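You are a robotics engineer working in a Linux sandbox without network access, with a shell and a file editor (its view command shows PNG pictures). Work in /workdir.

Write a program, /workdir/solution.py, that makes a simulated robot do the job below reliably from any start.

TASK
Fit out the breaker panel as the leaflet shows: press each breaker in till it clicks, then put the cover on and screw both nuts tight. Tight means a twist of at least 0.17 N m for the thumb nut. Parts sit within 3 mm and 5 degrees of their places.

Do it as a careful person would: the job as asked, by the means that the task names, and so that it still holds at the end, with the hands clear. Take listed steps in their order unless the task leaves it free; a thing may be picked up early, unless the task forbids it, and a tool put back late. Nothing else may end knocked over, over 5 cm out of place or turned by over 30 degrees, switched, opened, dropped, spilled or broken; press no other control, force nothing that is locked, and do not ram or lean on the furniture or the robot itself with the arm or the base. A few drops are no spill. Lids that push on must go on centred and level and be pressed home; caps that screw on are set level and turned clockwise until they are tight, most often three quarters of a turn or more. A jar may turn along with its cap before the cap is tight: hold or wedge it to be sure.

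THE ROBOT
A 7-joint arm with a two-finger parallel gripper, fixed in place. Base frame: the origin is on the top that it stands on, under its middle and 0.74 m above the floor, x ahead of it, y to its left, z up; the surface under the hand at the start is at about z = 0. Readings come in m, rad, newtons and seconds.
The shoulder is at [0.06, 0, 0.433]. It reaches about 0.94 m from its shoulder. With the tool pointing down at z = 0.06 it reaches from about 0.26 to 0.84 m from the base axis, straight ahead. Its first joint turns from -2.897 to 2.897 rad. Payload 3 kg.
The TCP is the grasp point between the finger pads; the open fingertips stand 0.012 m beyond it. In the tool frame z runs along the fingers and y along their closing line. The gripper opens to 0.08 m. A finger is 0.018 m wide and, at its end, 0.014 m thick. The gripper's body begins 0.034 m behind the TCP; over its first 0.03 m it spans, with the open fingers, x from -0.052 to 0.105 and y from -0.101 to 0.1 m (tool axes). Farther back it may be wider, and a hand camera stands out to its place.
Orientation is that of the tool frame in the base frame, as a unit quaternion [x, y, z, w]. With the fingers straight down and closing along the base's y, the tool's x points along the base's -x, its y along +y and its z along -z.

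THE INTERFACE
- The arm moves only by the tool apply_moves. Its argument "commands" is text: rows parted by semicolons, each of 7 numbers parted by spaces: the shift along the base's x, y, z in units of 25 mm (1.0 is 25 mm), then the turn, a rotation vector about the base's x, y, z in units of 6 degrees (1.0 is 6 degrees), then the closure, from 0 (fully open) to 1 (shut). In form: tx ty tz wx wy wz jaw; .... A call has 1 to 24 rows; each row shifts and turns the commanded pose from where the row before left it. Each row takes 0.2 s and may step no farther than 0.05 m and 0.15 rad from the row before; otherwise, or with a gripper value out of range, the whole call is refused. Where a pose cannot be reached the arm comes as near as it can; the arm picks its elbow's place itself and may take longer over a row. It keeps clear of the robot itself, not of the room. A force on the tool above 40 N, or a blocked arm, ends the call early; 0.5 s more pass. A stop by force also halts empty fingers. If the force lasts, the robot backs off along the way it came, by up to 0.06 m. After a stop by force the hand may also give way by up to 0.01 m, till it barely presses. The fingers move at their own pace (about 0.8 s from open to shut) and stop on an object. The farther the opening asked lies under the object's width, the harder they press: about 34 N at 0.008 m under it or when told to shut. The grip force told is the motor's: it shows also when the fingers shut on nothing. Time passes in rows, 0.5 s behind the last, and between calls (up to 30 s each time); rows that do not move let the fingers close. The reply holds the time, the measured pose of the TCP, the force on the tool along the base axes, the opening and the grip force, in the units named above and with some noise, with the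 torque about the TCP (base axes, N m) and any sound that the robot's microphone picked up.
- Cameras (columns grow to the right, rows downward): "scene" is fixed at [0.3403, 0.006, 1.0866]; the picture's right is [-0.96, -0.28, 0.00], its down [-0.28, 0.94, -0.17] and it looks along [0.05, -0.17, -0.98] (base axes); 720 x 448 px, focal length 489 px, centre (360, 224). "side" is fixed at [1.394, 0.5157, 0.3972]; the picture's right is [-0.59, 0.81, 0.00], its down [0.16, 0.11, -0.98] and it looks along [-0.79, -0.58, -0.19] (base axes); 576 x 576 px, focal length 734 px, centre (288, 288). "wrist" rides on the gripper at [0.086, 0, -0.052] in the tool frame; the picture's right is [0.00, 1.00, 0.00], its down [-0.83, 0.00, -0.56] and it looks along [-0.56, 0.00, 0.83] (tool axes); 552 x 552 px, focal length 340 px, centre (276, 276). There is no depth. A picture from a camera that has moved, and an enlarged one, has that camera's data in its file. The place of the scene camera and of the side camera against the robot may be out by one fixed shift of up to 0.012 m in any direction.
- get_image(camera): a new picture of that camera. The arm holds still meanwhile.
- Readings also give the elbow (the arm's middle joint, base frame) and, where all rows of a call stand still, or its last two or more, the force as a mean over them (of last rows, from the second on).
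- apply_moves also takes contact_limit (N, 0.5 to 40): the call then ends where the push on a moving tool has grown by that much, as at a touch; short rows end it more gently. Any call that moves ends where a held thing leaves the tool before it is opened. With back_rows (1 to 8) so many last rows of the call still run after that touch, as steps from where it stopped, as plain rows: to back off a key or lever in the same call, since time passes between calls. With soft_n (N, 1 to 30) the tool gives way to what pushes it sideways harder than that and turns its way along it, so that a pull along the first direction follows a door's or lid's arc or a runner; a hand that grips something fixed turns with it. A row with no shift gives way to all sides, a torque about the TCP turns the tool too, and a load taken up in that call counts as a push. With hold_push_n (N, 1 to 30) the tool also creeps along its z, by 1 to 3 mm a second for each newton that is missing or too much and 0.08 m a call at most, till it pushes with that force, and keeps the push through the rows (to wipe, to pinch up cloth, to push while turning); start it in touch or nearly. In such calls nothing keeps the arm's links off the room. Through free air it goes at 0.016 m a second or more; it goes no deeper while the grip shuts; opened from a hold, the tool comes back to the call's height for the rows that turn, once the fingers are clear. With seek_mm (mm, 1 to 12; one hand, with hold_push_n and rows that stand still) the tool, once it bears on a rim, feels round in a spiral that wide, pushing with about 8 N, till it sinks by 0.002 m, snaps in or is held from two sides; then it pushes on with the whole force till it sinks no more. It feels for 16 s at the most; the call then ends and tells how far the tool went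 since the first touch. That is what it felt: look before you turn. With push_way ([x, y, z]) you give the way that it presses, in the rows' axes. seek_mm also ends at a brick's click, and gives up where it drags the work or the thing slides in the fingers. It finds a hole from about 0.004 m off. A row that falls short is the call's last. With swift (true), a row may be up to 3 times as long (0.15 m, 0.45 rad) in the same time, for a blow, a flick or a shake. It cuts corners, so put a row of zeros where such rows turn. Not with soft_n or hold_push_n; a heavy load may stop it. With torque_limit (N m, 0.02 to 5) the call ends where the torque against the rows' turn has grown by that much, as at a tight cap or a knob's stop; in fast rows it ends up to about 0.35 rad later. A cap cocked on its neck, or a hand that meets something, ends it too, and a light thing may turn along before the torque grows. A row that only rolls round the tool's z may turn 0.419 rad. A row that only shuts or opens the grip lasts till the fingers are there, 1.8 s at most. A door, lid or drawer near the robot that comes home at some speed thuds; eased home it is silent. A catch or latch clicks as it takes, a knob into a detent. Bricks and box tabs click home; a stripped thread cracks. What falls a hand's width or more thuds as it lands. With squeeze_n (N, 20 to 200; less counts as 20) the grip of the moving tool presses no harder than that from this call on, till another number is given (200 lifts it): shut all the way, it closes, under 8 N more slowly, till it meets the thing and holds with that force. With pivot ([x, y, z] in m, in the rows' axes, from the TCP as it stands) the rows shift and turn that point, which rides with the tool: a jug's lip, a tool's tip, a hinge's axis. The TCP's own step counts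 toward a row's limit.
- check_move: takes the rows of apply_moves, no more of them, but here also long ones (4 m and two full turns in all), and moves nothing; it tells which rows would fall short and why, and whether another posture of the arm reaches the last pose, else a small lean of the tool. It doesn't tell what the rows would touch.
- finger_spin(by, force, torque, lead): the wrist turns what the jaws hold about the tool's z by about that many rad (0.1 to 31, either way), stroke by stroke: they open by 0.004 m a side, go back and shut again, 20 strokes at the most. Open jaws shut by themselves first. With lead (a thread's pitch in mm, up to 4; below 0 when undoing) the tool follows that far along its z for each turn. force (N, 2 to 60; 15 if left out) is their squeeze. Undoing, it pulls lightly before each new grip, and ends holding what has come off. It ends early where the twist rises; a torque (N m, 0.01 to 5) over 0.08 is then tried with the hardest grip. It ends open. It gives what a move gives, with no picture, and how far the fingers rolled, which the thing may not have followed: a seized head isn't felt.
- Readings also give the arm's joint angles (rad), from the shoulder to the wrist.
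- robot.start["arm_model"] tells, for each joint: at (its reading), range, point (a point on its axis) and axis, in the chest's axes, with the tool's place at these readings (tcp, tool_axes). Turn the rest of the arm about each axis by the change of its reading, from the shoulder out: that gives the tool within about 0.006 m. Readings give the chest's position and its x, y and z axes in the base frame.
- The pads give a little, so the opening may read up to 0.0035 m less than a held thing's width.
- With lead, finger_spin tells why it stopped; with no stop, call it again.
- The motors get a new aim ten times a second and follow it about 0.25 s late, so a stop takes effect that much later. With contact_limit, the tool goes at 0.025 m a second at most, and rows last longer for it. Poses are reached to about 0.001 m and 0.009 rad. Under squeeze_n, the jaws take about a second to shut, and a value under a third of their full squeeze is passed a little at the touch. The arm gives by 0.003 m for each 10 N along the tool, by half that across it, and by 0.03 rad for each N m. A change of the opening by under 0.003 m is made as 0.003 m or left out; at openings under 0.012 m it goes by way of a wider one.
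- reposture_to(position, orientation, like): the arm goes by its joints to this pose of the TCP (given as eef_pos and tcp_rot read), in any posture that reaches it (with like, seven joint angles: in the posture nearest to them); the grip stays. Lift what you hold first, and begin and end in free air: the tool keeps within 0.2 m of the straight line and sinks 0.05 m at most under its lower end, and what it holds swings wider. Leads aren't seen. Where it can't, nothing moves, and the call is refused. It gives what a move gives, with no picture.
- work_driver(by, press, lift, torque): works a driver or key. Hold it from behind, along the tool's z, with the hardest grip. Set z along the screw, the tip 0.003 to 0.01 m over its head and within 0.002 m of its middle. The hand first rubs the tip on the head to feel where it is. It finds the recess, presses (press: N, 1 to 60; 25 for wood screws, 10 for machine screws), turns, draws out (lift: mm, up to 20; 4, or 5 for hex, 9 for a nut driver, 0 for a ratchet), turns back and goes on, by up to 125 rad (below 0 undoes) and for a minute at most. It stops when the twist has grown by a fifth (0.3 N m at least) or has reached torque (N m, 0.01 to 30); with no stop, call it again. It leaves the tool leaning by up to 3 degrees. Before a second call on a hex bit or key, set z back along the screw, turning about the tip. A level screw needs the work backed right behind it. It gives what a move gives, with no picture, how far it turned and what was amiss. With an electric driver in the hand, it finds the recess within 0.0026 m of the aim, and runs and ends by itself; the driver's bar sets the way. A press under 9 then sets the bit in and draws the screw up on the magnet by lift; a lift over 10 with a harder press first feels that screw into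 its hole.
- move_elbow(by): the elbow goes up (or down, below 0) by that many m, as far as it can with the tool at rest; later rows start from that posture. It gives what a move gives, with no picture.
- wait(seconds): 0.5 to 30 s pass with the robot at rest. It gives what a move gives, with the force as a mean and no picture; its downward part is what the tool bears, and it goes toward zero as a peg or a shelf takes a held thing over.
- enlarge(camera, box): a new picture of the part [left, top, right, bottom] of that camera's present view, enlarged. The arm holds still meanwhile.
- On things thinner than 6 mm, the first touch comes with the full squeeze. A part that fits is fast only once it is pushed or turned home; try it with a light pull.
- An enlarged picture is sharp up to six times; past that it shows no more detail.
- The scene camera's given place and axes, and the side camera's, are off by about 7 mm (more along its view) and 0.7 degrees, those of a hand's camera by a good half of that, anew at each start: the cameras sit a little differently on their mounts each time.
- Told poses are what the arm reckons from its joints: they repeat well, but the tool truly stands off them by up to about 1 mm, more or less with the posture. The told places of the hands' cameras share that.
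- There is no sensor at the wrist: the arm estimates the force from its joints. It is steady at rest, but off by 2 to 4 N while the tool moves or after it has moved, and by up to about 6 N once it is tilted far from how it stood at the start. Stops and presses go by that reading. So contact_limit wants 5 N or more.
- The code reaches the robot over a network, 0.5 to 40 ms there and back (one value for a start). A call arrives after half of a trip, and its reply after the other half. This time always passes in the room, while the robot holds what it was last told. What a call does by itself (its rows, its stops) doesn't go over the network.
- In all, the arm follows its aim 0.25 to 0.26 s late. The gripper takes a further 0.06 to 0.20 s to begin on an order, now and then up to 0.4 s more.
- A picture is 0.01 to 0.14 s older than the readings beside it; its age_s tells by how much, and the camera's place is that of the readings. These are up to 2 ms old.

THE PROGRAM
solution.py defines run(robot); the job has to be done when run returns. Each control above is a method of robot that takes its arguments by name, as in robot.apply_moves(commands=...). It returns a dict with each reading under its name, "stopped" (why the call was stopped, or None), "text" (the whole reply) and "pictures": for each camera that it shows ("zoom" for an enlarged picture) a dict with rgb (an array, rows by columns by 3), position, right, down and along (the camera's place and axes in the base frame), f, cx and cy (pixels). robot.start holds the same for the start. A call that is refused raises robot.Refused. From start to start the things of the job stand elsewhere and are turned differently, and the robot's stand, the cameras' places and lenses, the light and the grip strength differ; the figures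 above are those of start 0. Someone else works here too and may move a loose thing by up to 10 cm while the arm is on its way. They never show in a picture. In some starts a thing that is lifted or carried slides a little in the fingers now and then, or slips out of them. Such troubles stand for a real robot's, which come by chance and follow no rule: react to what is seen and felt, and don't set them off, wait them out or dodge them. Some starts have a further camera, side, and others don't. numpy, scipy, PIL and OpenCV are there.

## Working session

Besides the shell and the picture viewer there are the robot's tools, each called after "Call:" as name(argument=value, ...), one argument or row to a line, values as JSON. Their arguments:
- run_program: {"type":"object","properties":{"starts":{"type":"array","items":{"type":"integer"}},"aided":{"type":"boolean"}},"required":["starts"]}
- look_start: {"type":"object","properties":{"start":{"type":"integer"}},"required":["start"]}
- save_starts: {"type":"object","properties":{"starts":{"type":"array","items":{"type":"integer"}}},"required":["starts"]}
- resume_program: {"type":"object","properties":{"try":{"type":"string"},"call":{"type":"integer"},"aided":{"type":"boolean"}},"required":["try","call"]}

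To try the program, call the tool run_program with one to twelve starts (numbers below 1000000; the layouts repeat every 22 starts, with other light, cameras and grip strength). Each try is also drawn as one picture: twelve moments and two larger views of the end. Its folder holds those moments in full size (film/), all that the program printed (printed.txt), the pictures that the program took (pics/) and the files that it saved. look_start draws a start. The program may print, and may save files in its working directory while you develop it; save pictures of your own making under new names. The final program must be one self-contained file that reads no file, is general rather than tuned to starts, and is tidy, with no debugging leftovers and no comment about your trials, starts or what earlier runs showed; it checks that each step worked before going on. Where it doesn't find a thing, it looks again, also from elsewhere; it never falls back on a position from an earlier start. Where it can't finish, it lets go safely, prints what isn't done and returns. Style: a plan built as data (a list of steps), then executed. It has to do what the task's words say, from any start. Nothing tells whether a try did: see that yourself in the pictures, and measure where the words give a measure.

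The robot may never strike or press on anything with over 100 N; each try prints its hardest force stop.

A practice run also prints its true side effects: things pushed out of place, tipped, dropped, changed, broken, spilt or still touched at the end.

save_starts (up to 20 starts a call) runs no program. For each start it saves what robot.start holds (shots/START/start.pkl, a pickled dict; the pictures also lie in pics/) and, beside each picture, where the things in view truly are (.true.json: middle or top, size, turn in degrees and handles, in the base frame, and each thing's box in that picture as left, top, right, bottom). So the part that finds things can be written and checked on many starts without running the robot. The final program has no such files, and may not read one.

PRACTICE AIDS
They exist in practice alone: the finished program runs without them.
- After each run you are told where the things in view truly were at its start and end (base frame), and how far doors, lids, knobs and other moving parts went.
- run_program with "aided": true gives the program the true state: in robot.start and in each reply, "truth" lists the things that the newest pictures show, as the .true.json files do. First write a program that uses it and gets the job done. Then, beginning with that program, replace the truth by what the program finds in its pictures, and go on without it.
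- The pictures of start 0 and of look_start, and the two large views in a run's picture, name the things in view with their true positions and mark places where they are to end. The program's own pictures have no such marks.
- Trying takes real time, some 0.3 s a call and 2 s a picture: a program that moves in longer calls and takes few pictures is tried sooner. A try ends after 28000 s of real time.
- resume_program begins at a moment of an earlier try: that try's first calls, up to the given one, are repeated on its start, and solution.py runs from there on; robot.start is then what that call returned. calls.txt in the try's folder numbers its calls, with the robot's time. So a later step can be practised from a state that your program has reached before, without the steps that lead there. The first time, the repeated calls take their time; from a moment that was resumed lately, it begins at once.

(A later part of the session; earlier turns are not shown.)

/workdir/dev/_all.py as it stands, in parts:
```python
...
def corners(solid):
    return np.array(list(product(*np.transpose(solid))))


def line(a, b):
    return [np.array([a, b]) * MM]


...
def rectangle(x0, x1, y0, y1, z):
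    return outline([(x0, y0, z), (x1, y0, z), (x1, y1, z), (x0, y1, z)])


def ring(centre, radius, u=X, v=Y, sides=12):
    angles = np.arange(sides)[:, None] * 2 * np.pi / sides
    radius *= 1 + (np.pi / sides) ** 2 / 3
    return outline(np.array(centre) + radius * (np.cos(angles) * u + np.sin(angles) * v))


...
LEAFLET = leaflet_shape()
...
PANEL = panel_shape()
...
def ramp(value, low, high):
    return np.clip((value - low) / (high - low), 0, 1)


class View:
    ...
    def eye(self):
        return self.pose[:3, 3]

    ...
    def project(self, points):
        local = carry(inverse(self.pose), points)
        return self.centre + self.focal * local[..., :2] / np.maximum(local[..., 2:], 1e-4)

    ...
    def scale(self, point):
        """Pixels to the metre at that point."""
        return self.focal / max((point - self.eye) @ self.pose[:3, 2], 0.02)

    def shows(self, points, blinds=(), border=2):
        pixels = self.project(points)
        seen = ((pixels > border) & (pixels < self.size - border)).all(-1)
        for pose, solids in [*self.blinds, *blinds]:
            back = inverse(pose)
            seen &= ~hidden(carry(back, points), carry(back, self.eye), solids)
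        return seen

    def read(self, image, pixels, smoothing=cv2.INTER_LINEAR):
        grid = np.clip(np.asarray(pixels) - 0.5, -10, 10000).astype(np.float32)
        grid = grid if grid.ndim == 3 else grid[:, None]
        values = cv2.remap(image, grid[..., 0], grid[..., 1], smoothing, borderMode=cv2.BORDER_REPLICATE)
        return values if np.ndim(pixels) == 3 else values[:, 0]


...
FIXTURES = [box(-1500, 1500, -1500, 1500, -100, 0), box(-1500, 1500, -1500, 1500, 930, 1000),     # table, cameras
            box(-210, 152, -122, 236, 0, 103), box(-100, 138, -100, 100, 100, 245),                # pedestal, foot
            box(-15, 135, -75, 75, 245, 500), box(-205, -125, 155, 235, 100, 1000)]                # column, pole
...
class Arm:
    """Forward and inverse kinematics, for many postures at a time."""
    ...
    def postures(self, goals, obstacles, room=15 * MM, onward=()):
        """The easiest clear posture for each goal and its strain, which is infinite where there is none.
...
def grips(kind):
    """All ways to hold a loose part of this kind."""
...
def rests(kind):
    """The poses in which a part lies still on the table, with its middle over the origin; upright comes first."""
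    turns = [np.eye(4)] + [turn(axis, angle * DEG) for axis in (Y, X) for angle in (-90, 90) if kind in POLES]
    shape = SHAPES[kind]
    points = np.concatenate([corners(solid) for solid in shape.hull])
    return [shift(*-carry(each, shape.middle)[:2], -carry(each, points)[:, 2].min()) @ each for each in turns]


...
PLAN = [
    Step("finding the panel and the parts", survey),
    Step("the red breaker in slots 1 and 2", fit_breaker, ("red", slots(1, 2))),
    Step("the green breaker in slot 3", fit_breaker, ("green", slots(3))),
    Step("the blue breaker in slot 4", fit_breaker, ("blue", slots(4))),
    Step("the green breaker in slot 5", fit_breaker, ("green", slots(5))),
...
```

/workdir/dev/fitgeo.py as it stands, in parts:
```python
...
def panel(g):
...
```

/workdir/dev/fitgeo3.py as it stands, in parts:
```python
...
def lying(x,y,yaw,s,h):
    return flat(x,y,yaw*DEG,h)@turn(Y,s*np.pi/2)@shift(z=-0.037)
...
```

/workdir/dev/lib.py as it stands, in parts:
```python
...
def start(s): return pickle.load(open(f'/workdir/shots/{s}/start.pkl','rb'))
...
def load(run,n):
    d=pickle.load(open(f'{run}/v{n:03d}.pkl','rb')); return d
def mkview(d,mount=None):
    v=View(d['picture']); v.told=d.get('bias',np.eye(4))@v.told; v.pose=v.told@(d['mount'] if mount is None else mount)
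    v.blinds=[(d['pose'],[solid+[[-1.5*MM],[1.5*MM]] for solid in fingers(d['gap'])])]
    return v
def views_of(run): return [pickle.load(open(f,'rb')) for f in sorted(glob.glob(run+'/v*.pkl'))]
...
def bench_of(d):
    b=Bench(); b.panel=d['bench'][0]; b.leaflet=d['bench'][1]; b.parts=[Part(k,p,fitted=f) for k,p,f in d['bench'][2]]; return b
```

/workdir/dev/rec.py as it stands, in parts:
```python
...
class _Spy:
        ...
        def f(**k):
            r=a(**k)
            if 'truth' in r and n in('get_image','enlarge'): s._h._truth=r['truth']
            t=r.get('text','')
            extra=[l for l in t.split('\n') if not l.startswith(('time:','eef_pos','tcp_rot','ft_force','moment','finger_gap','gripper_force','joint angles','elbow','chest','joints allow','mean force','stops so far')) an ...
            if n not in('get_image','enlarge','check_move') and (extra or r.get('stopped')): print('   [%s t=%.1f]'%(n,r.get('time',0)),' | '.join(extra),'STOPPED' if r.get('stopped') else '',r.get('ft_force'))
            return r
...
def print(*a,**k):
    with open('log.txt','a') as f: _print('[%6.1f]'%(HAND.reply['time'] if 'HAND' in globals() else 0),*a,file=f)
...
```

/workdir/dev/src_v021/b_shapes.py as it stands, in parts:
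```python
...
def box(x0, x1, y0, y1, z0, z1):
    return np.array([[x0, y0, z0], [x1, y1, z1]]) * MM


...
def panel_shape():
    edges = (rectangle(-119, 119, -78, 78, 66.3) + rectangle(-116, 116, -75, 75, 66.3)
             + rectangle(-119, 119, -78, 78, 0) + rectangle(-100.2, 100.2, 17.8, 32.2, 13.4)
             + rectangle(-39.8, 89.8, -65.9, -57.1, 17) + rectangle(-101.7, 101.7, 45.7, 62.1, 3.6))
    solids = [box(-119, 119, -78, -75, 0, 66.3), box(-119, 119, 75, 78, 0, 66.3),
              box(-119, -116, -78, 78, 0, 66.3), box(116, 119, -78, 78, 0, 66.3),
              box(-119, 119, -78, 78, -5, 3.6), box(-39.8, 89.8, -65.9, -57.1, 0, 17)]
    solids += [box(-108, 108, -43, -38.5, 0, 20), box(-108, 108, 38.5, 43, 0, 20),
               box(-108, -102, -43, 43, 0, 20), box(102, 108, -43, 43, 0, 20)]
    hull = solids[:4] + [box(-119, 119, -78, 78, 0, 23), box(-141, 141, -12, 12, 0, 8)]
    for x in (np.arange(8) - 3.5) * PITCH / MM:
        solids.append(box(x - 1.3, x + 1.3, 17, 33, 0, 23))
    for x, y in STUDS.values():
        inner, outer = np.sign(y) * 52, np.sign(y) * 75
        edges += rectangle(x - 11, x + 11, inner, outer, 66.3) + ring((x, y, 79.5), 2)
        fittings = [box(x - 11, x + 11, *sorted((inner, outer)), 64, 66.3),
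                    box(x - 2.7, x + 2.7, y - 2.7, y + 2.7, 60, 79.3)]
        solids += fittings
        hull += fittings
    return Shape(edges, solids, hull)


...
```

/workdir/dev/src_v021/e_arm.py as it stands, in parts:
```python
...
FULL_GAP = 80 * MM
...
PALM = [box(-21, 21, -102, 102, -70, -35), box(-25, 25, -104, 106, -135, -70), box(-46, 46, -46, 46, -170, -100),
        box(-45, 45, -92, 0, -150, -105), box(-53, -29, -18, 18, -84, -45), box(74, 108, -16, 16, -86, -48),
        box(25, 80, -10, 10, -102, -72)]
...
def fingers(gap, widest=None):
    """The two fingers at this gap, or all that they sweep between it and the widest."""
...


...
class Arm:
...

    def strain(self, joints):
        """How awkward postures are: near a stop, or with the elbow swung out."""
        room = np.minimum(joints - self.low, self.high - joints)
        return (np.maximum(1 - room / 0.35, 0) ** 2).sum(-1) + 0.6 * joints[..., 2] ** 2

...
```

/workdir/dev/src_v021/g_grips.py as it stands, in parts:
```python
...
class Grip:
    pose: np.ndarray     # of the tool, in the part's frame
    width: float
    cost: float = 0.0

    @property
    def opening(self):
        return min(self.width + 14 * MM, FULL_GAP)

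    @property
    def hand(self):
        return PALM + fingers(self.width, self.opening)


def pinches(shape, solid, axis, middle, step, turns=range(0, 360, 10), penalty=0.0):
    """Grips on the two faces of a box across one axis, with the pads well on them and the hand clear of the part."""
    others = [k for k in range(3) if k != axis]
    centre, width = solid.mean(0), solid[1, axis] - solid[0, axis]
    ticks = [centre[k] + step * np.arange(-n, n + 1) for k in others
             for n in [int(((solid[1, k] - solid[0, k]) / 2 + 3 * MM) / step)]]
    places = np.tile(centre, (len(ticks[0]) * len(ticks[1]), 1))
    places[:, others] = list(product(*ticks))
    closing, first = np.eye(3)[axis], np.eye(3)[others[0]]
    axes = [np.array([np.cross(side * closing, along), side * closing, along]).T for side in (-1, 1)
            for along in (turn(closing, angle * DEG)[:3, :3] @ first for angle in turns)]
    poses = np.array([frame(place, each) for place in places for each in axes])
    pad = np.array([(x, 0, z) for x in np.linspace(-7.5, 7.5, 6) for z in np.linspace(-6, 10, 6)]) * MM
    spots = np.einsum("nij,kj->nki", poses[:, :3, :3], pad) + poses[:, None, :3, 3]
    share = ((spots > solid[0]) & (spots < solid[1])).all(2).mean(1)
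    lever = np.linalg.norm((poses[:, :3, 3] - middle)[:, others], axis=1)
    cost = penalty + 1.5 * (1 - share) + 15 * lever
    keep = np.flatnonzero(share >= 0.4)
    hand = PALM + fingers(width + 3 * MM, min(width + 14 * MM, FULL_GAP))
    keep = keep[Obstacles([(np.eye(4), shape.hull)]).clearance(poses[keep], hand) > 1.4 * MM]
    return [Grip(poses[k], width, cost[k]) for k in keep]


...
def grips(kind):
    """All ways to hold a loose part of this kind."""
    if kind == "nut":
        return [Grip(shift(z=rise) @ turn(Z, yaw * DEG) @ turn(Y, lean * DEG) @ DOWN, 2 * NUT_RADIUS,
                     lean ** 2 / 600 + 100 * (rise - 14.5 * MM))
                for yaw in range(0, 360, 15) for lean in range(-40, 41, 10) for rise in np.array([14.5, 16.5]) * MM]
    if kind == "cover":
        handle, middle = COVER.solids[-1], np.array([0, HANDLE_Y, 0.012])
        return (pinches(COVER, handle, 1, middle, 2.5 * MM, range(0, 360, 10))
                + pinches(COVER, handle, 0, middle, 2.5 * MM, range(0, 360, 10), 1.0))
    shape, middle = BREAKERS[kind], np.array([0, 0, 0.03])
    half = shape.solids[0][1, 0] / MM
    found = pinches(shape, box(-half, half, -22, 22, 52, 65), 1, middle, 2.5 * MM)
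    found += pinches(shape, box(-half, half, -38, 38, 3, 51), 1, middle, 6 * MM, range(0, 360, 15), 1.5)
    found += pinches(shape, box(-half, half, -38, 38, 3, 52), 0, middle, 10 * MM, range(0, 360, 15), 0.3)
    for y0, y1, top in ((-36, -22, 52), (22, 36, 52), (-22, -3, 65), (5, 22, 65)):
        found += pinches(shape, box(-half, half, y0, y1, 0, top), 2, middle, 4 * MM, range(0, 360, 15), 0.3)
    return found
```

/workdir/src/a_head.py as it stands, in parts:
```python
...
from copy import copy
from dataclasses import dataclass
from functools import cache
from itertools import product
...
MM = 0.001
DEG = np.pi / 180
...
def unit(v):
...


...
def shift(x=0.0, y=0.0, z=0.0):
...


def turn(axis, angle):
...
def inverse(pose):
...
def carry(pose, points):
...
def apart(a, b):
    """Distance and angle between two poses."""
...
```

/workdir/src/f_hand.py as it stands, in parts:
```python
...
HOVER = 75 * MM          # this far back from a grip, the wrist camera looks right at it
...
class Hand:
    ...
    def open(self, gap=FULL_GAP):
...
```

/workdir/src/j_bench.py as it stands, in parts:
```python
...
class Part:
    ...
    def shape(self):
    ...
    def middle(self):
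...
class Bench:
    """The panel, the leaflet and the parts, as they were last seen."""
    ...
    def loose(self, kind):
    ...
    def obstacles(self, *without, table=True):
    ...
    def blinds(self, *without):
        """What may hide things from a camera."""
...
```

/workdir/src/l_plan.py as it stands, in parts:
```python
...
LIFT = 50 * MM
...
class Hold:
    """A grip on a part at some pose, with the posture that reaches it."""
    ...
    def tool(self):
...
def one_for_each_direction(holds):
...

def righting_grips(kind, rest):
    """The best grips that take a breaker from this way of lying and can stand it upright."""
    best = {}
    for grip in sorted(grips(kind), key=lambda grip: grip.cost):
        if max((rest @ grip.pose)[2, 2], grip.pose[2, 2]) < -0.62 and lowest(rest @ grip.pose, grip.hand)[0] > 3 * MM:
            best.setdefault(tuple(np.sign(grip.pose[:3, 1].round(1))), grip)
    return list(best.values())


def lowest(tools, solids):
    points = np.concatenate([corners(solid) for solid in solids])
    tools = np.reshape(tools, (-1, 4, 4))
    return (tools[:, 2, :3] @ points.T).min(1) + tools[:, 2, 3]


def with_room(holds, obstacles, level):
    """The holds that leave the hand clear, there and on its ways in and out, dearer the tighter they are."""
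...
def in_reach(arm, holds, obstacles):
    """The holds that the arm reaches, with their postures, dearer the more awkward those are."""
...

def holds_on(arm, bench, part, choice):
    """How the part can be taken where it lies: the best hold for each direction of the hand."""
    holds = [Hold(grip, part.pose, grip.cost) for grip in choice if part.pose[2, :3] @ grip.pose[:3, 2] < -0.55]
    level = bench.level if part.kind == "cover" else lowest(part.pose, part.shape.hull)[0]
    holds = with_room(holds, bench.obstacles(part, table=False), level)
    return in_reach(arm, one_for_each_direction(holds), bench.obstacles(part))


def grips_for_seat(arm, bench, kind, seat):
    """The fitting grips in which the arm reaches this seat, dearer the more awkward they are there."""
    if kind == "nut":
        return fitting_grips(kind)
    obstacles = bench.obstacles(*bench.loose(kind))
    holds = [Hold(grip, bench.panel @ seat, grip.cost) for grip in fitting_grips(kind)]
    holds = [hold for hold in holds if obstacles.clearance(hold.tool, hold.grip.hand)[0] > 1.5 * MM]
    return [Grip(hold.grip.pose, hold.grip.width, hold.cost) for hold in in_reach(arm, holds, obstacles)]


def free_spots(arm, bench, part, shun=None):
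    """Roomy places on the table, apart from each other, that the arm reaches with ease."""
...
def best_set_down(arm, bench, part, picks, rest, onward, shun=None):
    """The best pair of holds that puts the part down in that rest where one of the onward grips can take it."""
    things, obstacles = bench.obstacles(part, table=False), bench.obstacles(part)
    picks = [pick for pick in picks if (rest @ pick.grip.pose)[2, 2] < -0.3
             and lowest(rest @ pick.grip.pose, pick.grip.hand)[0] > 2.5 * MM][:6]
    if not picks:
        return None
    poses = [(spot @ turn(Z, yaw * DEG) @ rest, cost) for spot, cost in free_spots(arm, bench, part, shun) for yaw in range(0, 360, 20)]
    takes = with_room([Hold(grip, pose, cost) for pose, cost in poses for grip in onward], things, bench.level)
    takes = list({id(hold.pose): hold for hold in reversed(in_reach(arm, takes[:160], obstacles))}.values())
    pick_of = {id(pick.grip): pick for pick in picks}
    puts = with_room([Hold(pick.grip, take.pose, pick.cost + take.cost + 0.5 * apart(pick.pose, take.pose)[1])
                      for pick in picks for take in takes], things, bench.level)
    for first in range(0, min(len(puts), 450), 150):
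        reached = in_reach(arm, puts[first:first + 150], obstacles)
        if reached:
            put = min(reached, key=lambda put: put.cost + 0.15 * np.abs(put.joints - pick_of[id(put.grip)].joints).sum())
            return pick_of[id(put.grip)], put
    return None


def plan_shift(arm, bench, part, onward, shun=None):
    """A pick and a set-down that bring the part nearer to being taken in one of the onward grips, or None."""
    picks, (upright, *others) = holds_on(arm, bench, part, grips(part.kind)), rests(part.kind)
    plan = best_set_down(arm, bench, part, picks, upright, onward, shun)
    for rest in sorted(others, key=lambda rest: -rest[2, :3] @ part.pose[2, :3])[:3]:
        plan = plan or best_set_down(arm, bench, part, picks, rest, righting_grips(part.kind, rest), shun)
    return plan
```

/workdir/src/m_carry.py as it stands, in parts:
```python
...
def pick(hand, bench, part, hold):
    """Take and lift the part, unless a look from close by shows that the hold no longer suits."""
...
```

```bash
cd /workdir; cat > dev/w.py <<'EOF'
exec(open('/workdir/dev/lib.py').read())
import sys
W=pickle.load(open('dev/worlds.pkl','rb'))
def lean(h): return np.degrees(np.arccos(min(1,-h.tool[2,2])))
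def kind_of(step): return step.details[0] if len(step.details)==2 else 'cover' if step.action is fit_cover else 'nut'
def world(s,upto):
    pan,leaf,parts=W[s]; b=Bench(); b.panel=pan; b.leaflet=leaf; b.parts=[Part(k,p) for k,p in parts]; arm=Arm(start(s))
    b.footing+=[p.middle[:2] for p in b.parts]+list(carry(pan,corners(PANEL.hull[4]))[:,:2])
    for step in PLAN[1:upto]:
        L=b.loose(kind_of(step))
        if L: L[0].pose=pan@step.details[-1]; L[0].fitted=True
    return arm,b,b.loose(kind_of(PLAN[upto]))[0]
def plot(b,extra=(),name='v/a.png',pts=()):
    im=np.full((700,900,3),255,np.uint8); back=inverse(b.panel)
    def px(p): q=carry(back,p); return np.c_[450+q[...,0]*1000,330-q[...,1]*1000].astype(np.int32)
    for pose,solids,c in [(np.eye(4),FIXTURES[2:4],(90,90,90)),(b.panel,PANEL.hull,(0,0,0)),(b.leaflet,LEAFLET.solids,(200,150,0))]+[(p.pose,p.shape.hull,dict(red=(0,0,255),green=(0,160,0),blue=(255,0,0),yellow=(0,200,220),nut=(0,120,200),cover=(128,128,128))[p.kind]) for p in b.parts]+list(extra):
        for s in solids: cv2.polylines(im,[cv2.convexHull(px(carry(pose,corners(s))))],True,c,1)
    for r in (.3,.5,.7,.85): cv2.circle(im,tuple(int(x) for x in px(np.array([[.06,0,0]]))[0]),int(r*1000),(220,220,220),1)
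    for p in pts: cv2.circle(im,tuple(int(x) for x in px(np.array([p]))[0]),3,(255,0,255),-1)
    return im
EOF
cat > dev/t.py <<'EOF'
exec(open('/workdir/dev/w.py').read())
I=[]
for s,k in ((0,6),(1,1),(1,8),(13,3)):
    arm,b,part=world(s,k); choice=grips(part.kind)
    holds = [Hold(grip, part.pose, grip.cost) for grip in choice if part.pose[2, :3] @ grip.pose[:3, 2] < -0.55]
    h2=with_room(holds,b.obstacles(part,table=False),lowest(part.pose, part.shape.hull)[0]); h3=one_for_each_direction(h2)
    print(s,part.kind,len(holds),len(h2),len(h3),len(in_reach(arm,h3,b.obstacles(part))))
    if h3:
        tools=np.array([h.tool for h in h3]); o=b.obstacles(part)
        print('  reach only',np.isfinite(arm.postures(tools,o,-1)[1]).sum(),'clear',np.isfinite(arm.postures(tools,o)[1]).sum(),'hover',np.isfinite(arm.postures(tools,o,onward=[tools@shift(z=-HOVER)])[1]).sum(),'lift',np.isfinite(arm.postures(tools,o,onward=[shift(z=LIFT)@tools])[1]).sum())
    I.append(plot(b,pts=[x[0][:3,3] for x in free_spots(arm,b,part)]))
cv2.imwrite('v/a.png',np.vstack([np.hstack(I[:2]),np.hstack(I[2:])]))
EOF
python3 dev/t.py
```

```text
0 blue 776 144 23 0
  reach only 0 clear 0 hover 0 lift 0
1 red 1090 664 45 0
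  reach only 0 clear 0 hover 0 lift 0
1 nut 432 0 0 0
13 blue 776 0 0 0
```

View /workdir/v/a.png

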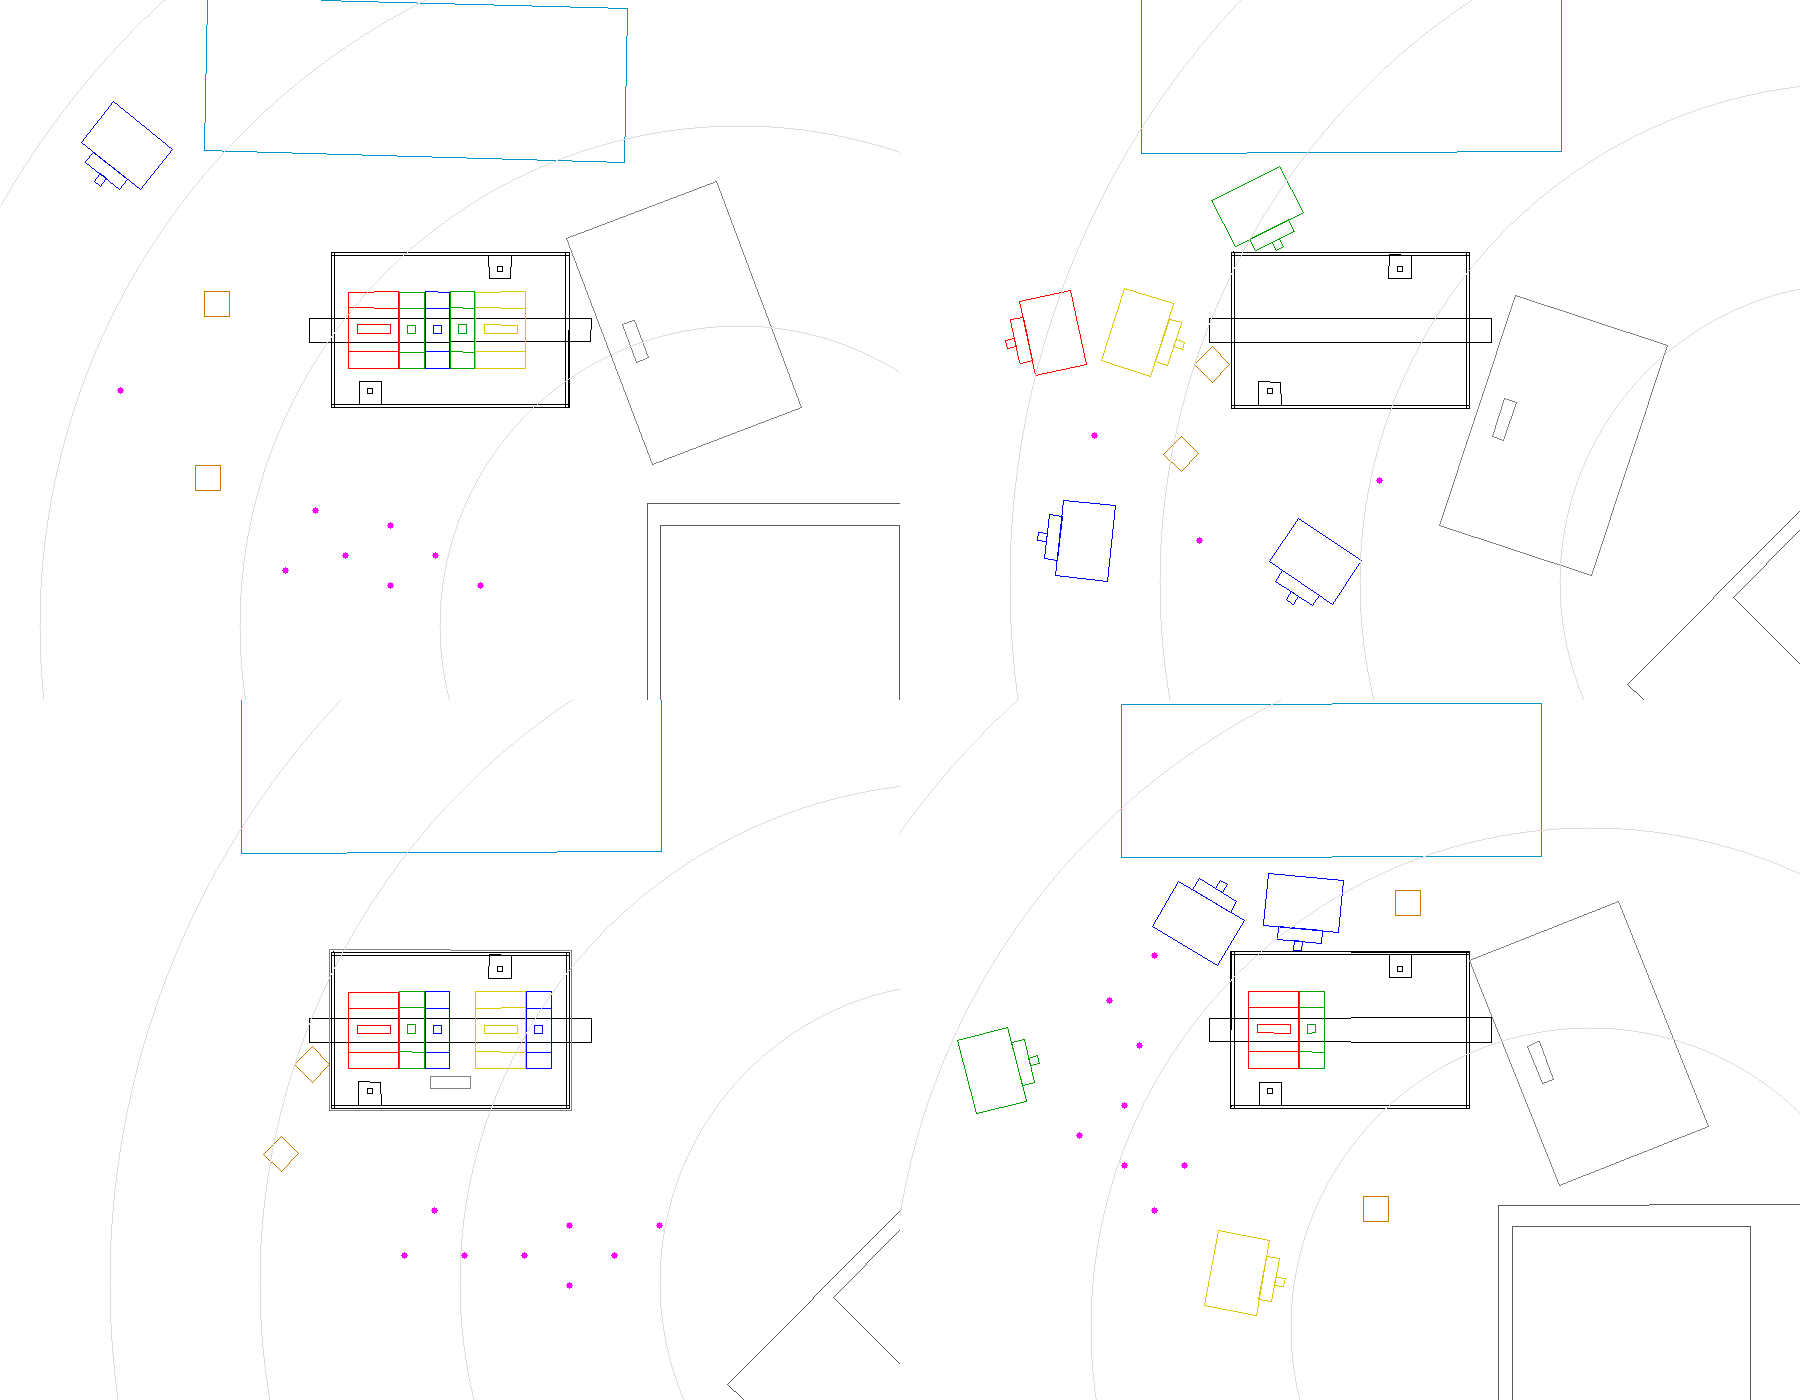

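```bash
cd /workdir; cat > dev/t.py <<'EOF'
exec(open('/workdir/dev/w.py').read())
I=[]
for s,k in ((0,3),(8,3),(13,1),(13,2)):
    arm,b,part=world(s,k); onward=grips_for_seat(arm,b,part.kind,PLAN[k].details[-1])
    a,c=plan_shift(arm,b,part,onward); part.pose=c.pose
    picks=holds_on(arm,b,part,grips(part.kind)); rest=rests(part.kind)[0]
    P=[pick for pick in picks if (rest @ pick.grip.pose)[2, 2] < -0.3 and lowest(rest @ pick.grip.pose, pick.grip.hand)[0] > 2.5 * MM]
    print(s,part.kind,len(picks),[(int(p.grip.width*1000),int(lean(p)),round(float(p.cost),1)) for p in P])
    print('   righting',[(int(g.width*1000),round(float(g.cost),1),round(float(np.degrees(np.arccos(-g.pose[2,2]))))) for g in righting_grips(part.kind,part.pose@np.eye(4) if 0 else [r for r in rests(part.kind) if r[2,:3]@part.pose[2,:3]>.9][0])])
    things, obstacles = b.obstacles(part, table=False), b.obstacles(part)
    poses = [(spot @ turn(Z, yaw * DEG) @ rest, cost) for spot, cost in free_spots(arm, b, part) for yaw in range(0, 360, 20)]
    takes = with_room([Hold(grip, pose, cost) for pose, cost in poses for grip in onward], things, b.level); n1=len(takes)
    takes = list({id(hold.pose): hold for hold in reversed(in_reach(arm, takes[:160], obstacles))}.values())
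    puts = with_room([Hold(pick.grip, take.pose, pick.cost + take.cost + 0.5 * apart(pick.pose, take.pose)[1]) for pick in P[:6] for take in takes], things, b.level)
    print('   ',len(poses),n1,len(takes),len(puts),len(in_reach(arm,puts[:450],obstacles)))
    I.append(plot(b,pts=[x[0][:3,3] for x in free_spots(arm,b,part)]))
cv2.imwrite('v/a.png',cv2.resize(np.vstack([np.hstack(I[:2]),np.hstack(I[2:])]),None,fx=.6,fy=.6,interpolation=cv2.INTER_AREA))
import glob
S=[f for f in sorted(glob.glob('shots/*/pics/*side.png'))]; print(len(S),[f.split('/')[1] for f in S])
ims=[cv2.resize(cv2.imread(f),(400,400)) for f in S[:12]]
while len(ims)%4: ims.append(ims[0]*0)
cv2.imwrite('v/b.png',np.vstack([np.hstack(ims[k:k+4]) for k in range(0,len(ims),4)]))
EOF
python3 dev/t.py
```

```text
0 blue 37 []
   righting [(76, 1.7, 45)]
    144 288 80 0 0
8 blue 44 []
   righting [(76, 1.7, 45)]
    144 288 80 0 0
13 red 46 []
   righting [(76, 1.7, 45), (76, 2.3, 45)]
    126 222 80 0 0
13 green 41 []
   righting [(76, 1.7, 45)]
    144 288 80 0 0
22 ['0', '1', '10', '11', '12', '13', '14', '15', '16', '17', '18', '19', '2', '20', '21', '3', '4', '5', '6', '7', '8', '9']
```

View /workdir/v/b.png

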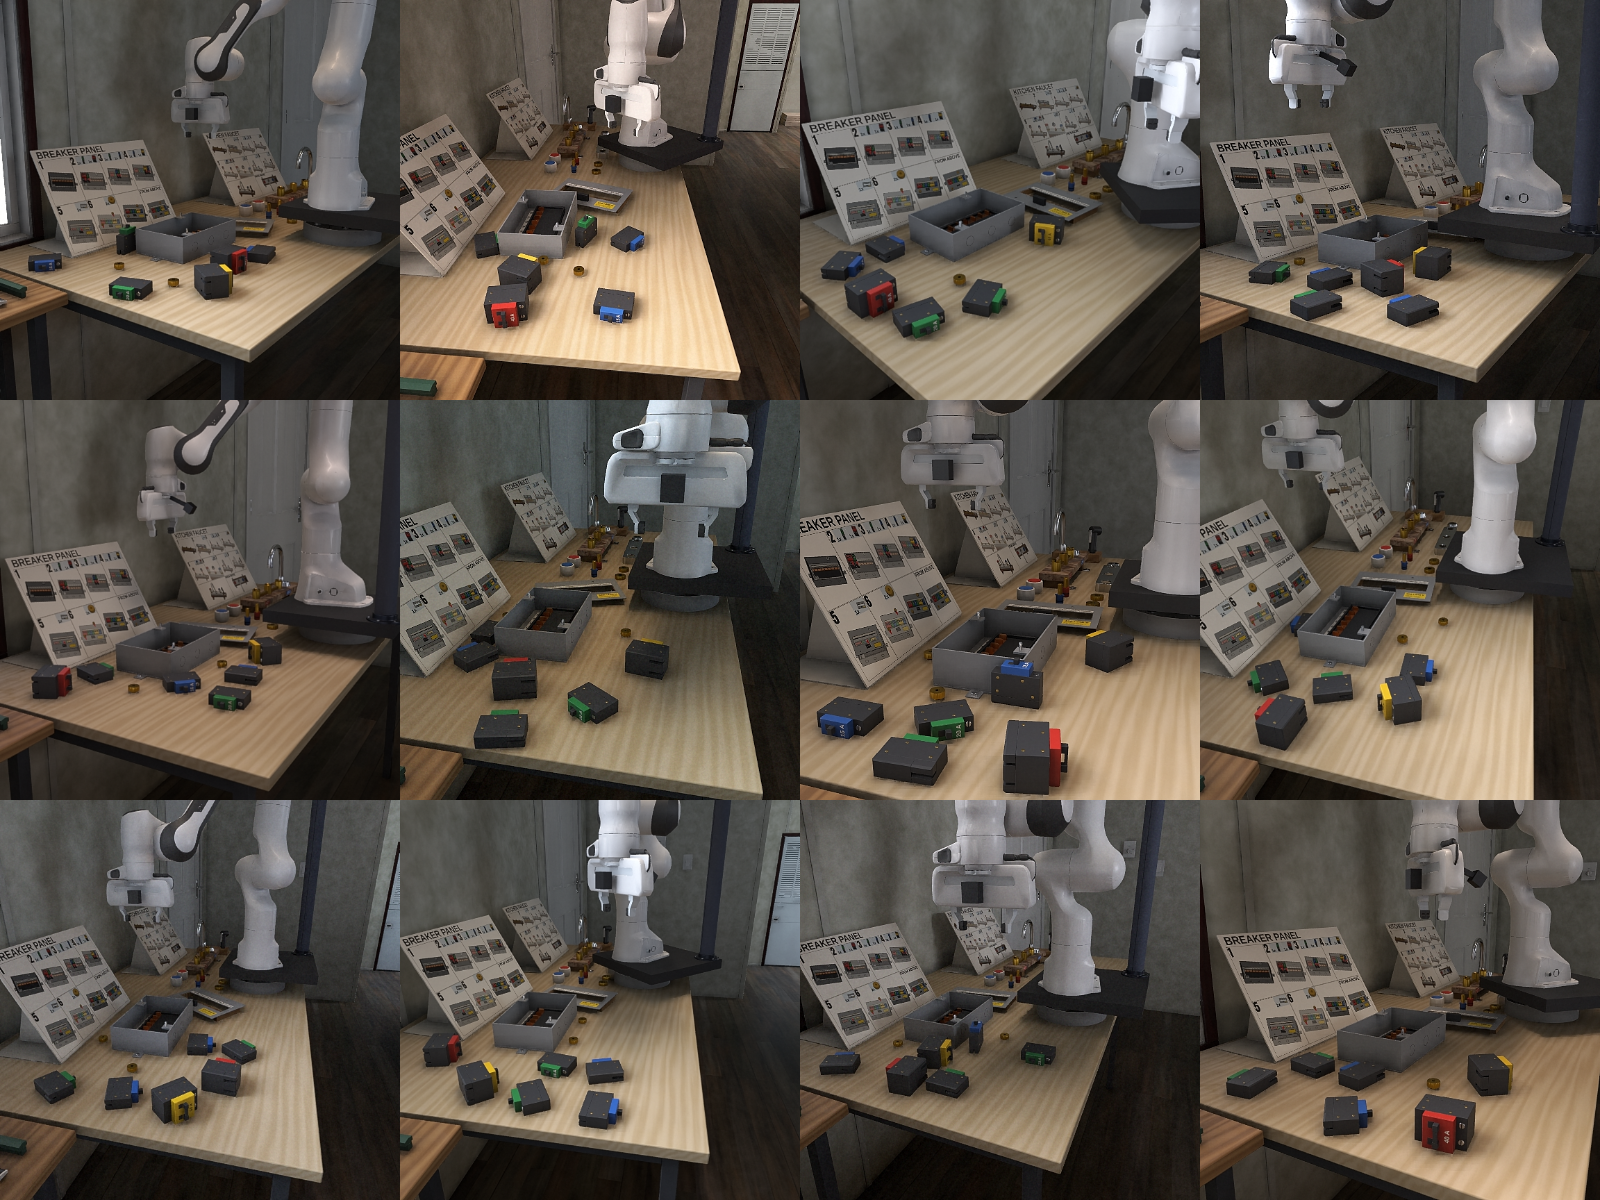

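```bash
cd /workdir; cat > dev/t.py <<'EOF'
exec(open('/workdir/dev/lib.py').read())
import itertools
C=[]
for run in ('021_start7','021_start6','021_start10','021_start2'):
    for n,d in enumerate(views_of('runs/'+run),1):
        if not d['bench'] or n<12: continue
        v=mkview(d); b=bench_of(d)
        for sx in (-1,1):
            p=carry(b.panel,(sx*.130,0,.003))
            if v.shows(p[None],b.blinds(),30)[0] and (v.eye-p)@(b.panel[:3,0]*sx)>0.02:
                el=np.degrees(np.arcsin(unit(v.eye-p)[2])); C.append((v.scale(p)*np.cos(np.radians(el))**.5,el,run,n,sx))
C.sort(reverse=True); print(C[:8]); I=[]
for _,el,run,n,sx in C[:8]:
    d=load('runs/'+run,n); v=mkview(d); b=bench_of(d); p=carry(b.panel,(sx*.130,0,.003)); u=v.project(p); h=v.scale(p)*.022
    M=np.array([[200/h,0,200-200/h*(u[0]-.5)],[0,200/h,200-200/h*(u[1]-.5)]]); im=cv2.warpAffine(v.rgb[...,::-1].copy(),M,(400,400),flags=cv2.INTER_CUBIC)
    im=np.clip(im.astype(float)/np.percentile(im,98)*255,0,255).astype(np.uint8)
    for e in rectangle(sx*119,sx*141,-12,12,0)+rectangle(sx*119,sx*141,-12,12,3)+ring((sx*130,0,6),3):
        q=(v.project(carry(b.panel,e))-.5)@M[:,:2].T+M[:,2]; cv2.line(im,tuple(q[0].astype(int)),tuple(q[1].astype(int)),(0,255,0),1)
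    I.append(im)
cv2.imwrite('v/a.png',np.vstack([np.hstack(I[:4]),np.hstack(I[4:8])]))
EOF
python3 dev/t.py
```

```text
[(np.float64(1760.0888772904643), np.float64(54.695129447299344), '021_start10', 102, -1), (np.float64(1754.210590047009), np.float64(54.720028726706595), '021_start6', 95, -1), (np.float64(1572.5866011932728), np.float64(44.93895246735673), '021_start10', 94, 1), (np.float64(1537.3058802077405), np.float64(40.880289682948536), '021_start6', 86, 1), (np.float64(1447.6548644678012), np.float64(39.941512009346745), '021_start10', 41, -1), (np.float64(1399.60681831923), np.float64(40.56404060380228), '021_start6', 83, 1), (np.float64(1358.1175505983772), np.float64(50.56996121332142), '021_start10', 93, 1), (np.float64(1352.9951688709039), np.float64(69.91374881812239), '021_start10', 91, 1)]
```

View /workdir/v/a.png

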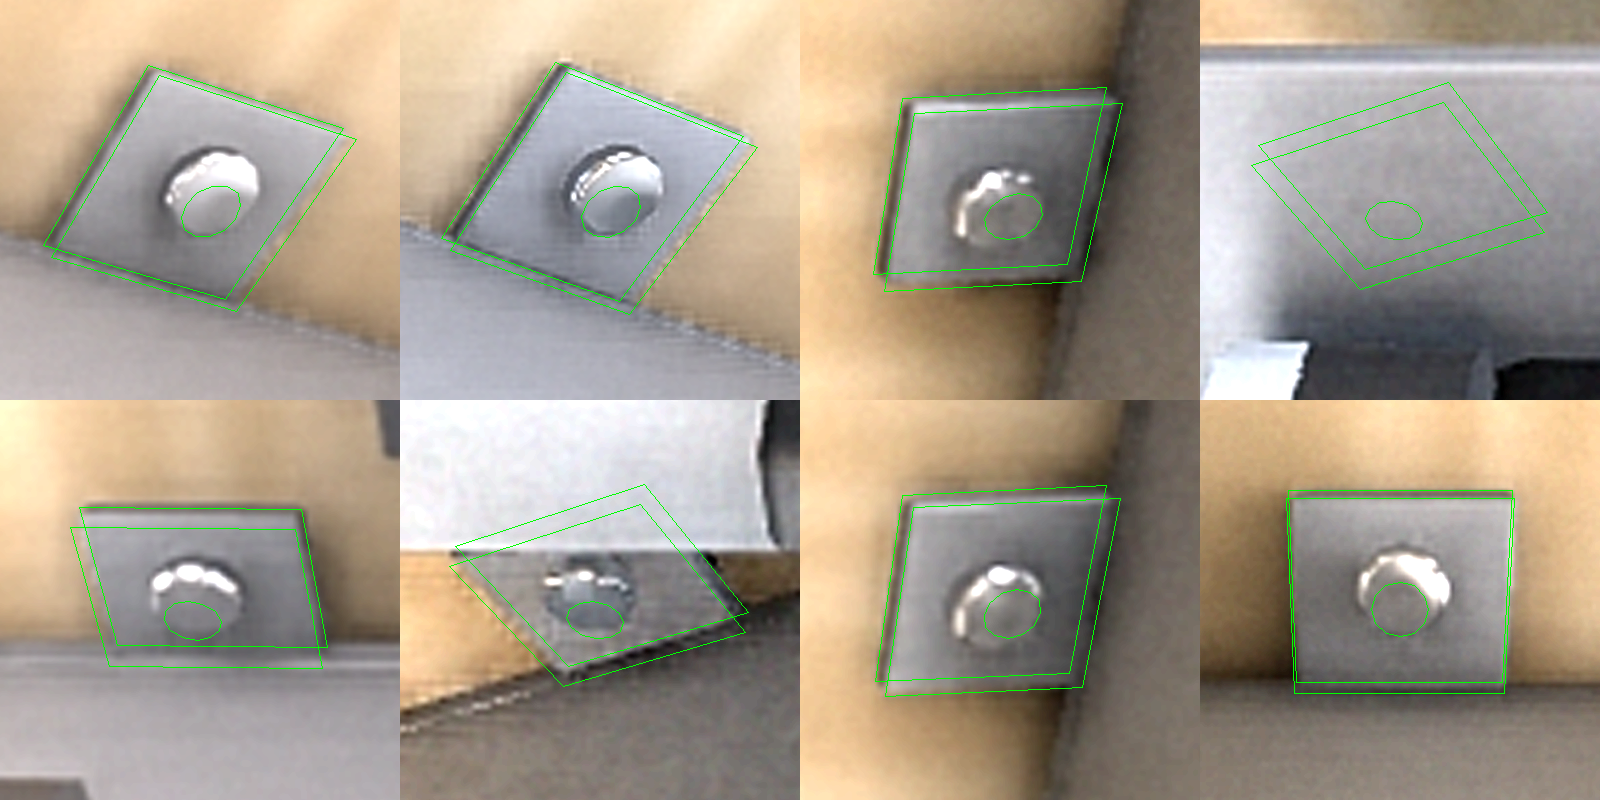

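```bash
cd /workdir; python3 - <<'EOF'
def sub(f,a,b):
    s=open('src/'+f).read(); assert s.count(a)==1,(f,a,s.count(a)); open('src/'+f,'w').write(s.replace(a,b))
sub('a_head.py','from dataclasses import dataclass\n','from dataclasses import dataclass, replace\n')
sub('b_shapes.py','box(-141, 141, -12, 12, 0, 8)]','box(-141, 141, -12, 12, 0, 2), box(-136, 136, -5, 5, 0, 4.7)]')
sub('e_arm.py','''    def strain(self, joints):''','''    def spare_reach(self, tools):
        """How much farther the wrist could be from the shoulder, at these poses of the tool."""
        shoulder, elbow, wrist = self.points[[1, 3, 4]]
        lever = carry(inverse(self.tool), wrist)
        x, y, z = np.einsum("nji,nj->in", tools[:, :3, :3], shoulder - tools[:, :3, 3])
        needed = np.hypot(np.hypot(x, y) - np.hypot(*lever[:2]), z - lever[2])
        return np.linalg.norm(elbow - shoulder) + np.linalg.norm(wrist - elbow) - needed

    def strain(self, joints):''')
sub('g_grips.py','''    cost: float = 0.0

    @property
    def opening(self):
        return min(self.width + 14 * MM, FULL_GAP)
''','''    cost: float = 0.0
    play: float = 14 * MM

    @property
    def opening(self):
        return min(self.width + self.play, FULL_GAP)
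''')
sub('g_grips.py','''    hand = PALM + fingers(width + 3 * MM, min(width + 14 * MM, FULL_GAP))
''','''    hand = PALM + fingers(width + 3 * MM, Grip(np.eye(4), width).opening)
''')
sub('g_grips.py','np.array([14.5, 16.5]) * MM]','np.array([14.5, 16.5, 19]) * MM]')
s=open('src/l_plan.py').read()
a=s.index('def righting_grips'); b=s.index('def lowest')
s=s[:a]+'''def standing_grips(choice, rest):
    """Those of the grips in which a part can be set down in this way of lying."""
    return [grip for grip in choice if rest[2, :3] @ grip.pose[:3, 2] < -0.3 and lowest(rest @ grip.pose, grip.hand)[0] > 2.5 * MM]


@cache
def turning_grips(kind, way):
    return standing_grips(grips(kind), rests(kind)[way])


def righting_grips(kind, rest):
    """The best grips that take a breaker from this way of lying and can stand it upright."""
    best = {}
    for grip in sorted(standing_grips(turning_grips(kind, 0), rest), key=lambda grip: grip.cost + 2 * grip.pose[2, 2]):
        if grip.width < 70 * MM and rest[2, :3] @ grip.pose[:3, 2] < -0.6:
            best.setdefault(tuple(np.sign(grip.pose[:3, 1].round(1))), grip)
    return list(best.values())


'''+s[b:]
a=s.index('def holds_on'); b=s.index('def grips_for_seat')
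s=s[:a]+'''def holds_on(arm, bench, part, choice):
    """How the part can be taken where it lies: the best hold for each direction of the hand."""
    choice = [grip for grip in choice if part.pose[2, :3] @ grip.pose[:3, 2] < -0.55]
    if not choice:
        return []
    level = bench.level if part.kind == "cover" else lowest(part.pose, part.shape.hull)[0]
    spare = arm.spare_reach(part.pose @ np.array([grip.pose for grip in choice]))
    for play, extra in ((14 * MM, 0), (7 * MM, 2)):
        holds = [Hold(replace(grip, play=play), part.pose, grip.cost + extra + 2 * ramp(-reach, -20 * MM, 0))
                 for grip, reach in zip(choice, spare) if reach > 2.5 * MM]
        holds = with_room(holds, bench.obstacles(part, table=False), level)
        holds = in_reach(arm, one_for_each_direction(holds), bench.obstacles(part))
        if holds:
            break
    return holds


'''+s[b:]
s=s.replace('''    return [Grip(hold.grip.pose, hold.grip.width, hold.cost) for hold in in_reach(arm, holds, obstacles)]''','''    return [replace(hold.grip, cost=hold.cost) for hold in in_reach(arm, holds, obstacles)]''')
s=s.replace('''    picks = [pick for pick in picks if (rest @ pick.grip.pose)[2, 2] < -0.3
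             and lowest(rest @ pick.grip.pose, pick.grip.hand)[0] > 2.5 * MM][:6]
''','''    picks = [pick for pick in picks if standing_grips([pick.grip], rest)][:6]
''')
s=s.replace('Hold(grip, pose, cost) for pose, cost in poses for grip in onward','Hold(grip, pose, cost + grip.cost) for pose, cost in poses for grip in onward')
a=s.index('def plan_shift')
s=s[:a]+'''def plan_shift(arm, bench, part, onward, shun=None):
    """A pick and a set-down that bring the part nearer to being taken in one of the onward grips, or None."""
    ways = rests(part.kind)
    for way in [0, *sorted(range(1, len(ways)), key=lambda way: -ways[way][2, :3] @ part.pose[2, :3])[:3]]:
        picks = holds_on(arm, bench, part, turning_grips(part.kind, way))
        plan = best_set_down(arm, bench, part, picks, ways[way], righting_grips(part.kind, ways[way]) if way else onward, shun)
        if plan:
            return plan
    return None


'''
open('src/l_plan.py','w').write(s)
EOF
cat > dev/t.py <<'EOF'
exec(open('/workdir/dev/w.py').read())
for kind in ('red','blue'):
  t0=time.time()
  for r in rests(kind)[1:]:
    print(kind,r[2,:3],[(int(g.width*1000),round(float(g.cost),1),round(float(np.degrees(np.arccos(-(r@g.pose)[2,2])))),round(float(np.degrees(np.arccos(-g.pose[2,2]))))) for g in righting_grips(kind,r)],len(grips(kind)),len(turning_grips(kind,0)),round(time.time()-t0,1))
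EOF
python3 dev/t.py
```

```text
red [1. 0. 0.] [(44, 1.3, 30, 60)] 4018 514 1.5
red [-1.  0.  0.] [(44, 1.3, 30, 60)] 4018 514 1.5
red [ 0. -1.  0.] [(49, 0.5, 45, 45), (49, 0.8, 45, 45)] 4018 514 1.5
red [0. 1. 0.] [(49, 0.5, 45, 45), (49, 0.8, 45, 45)] 4018 514 1.5
blue [1. 0. 0.] [(44, 1.3, 30, 60)] 2898 404 0.6
blue [-1.  0.  0.] [(44, 1.3, 30, 60)] 2898 404 0.6
blue [ 0. -1.  0.] [(24, 0.5, 45, 45), (24, 0.8, 45, 45)] 2898 404 0.6
blue [0. 1. 0.] [(24, 0.5, 45, 45), (24, 0.8, 45, 45)] 2898 404 0.6
```

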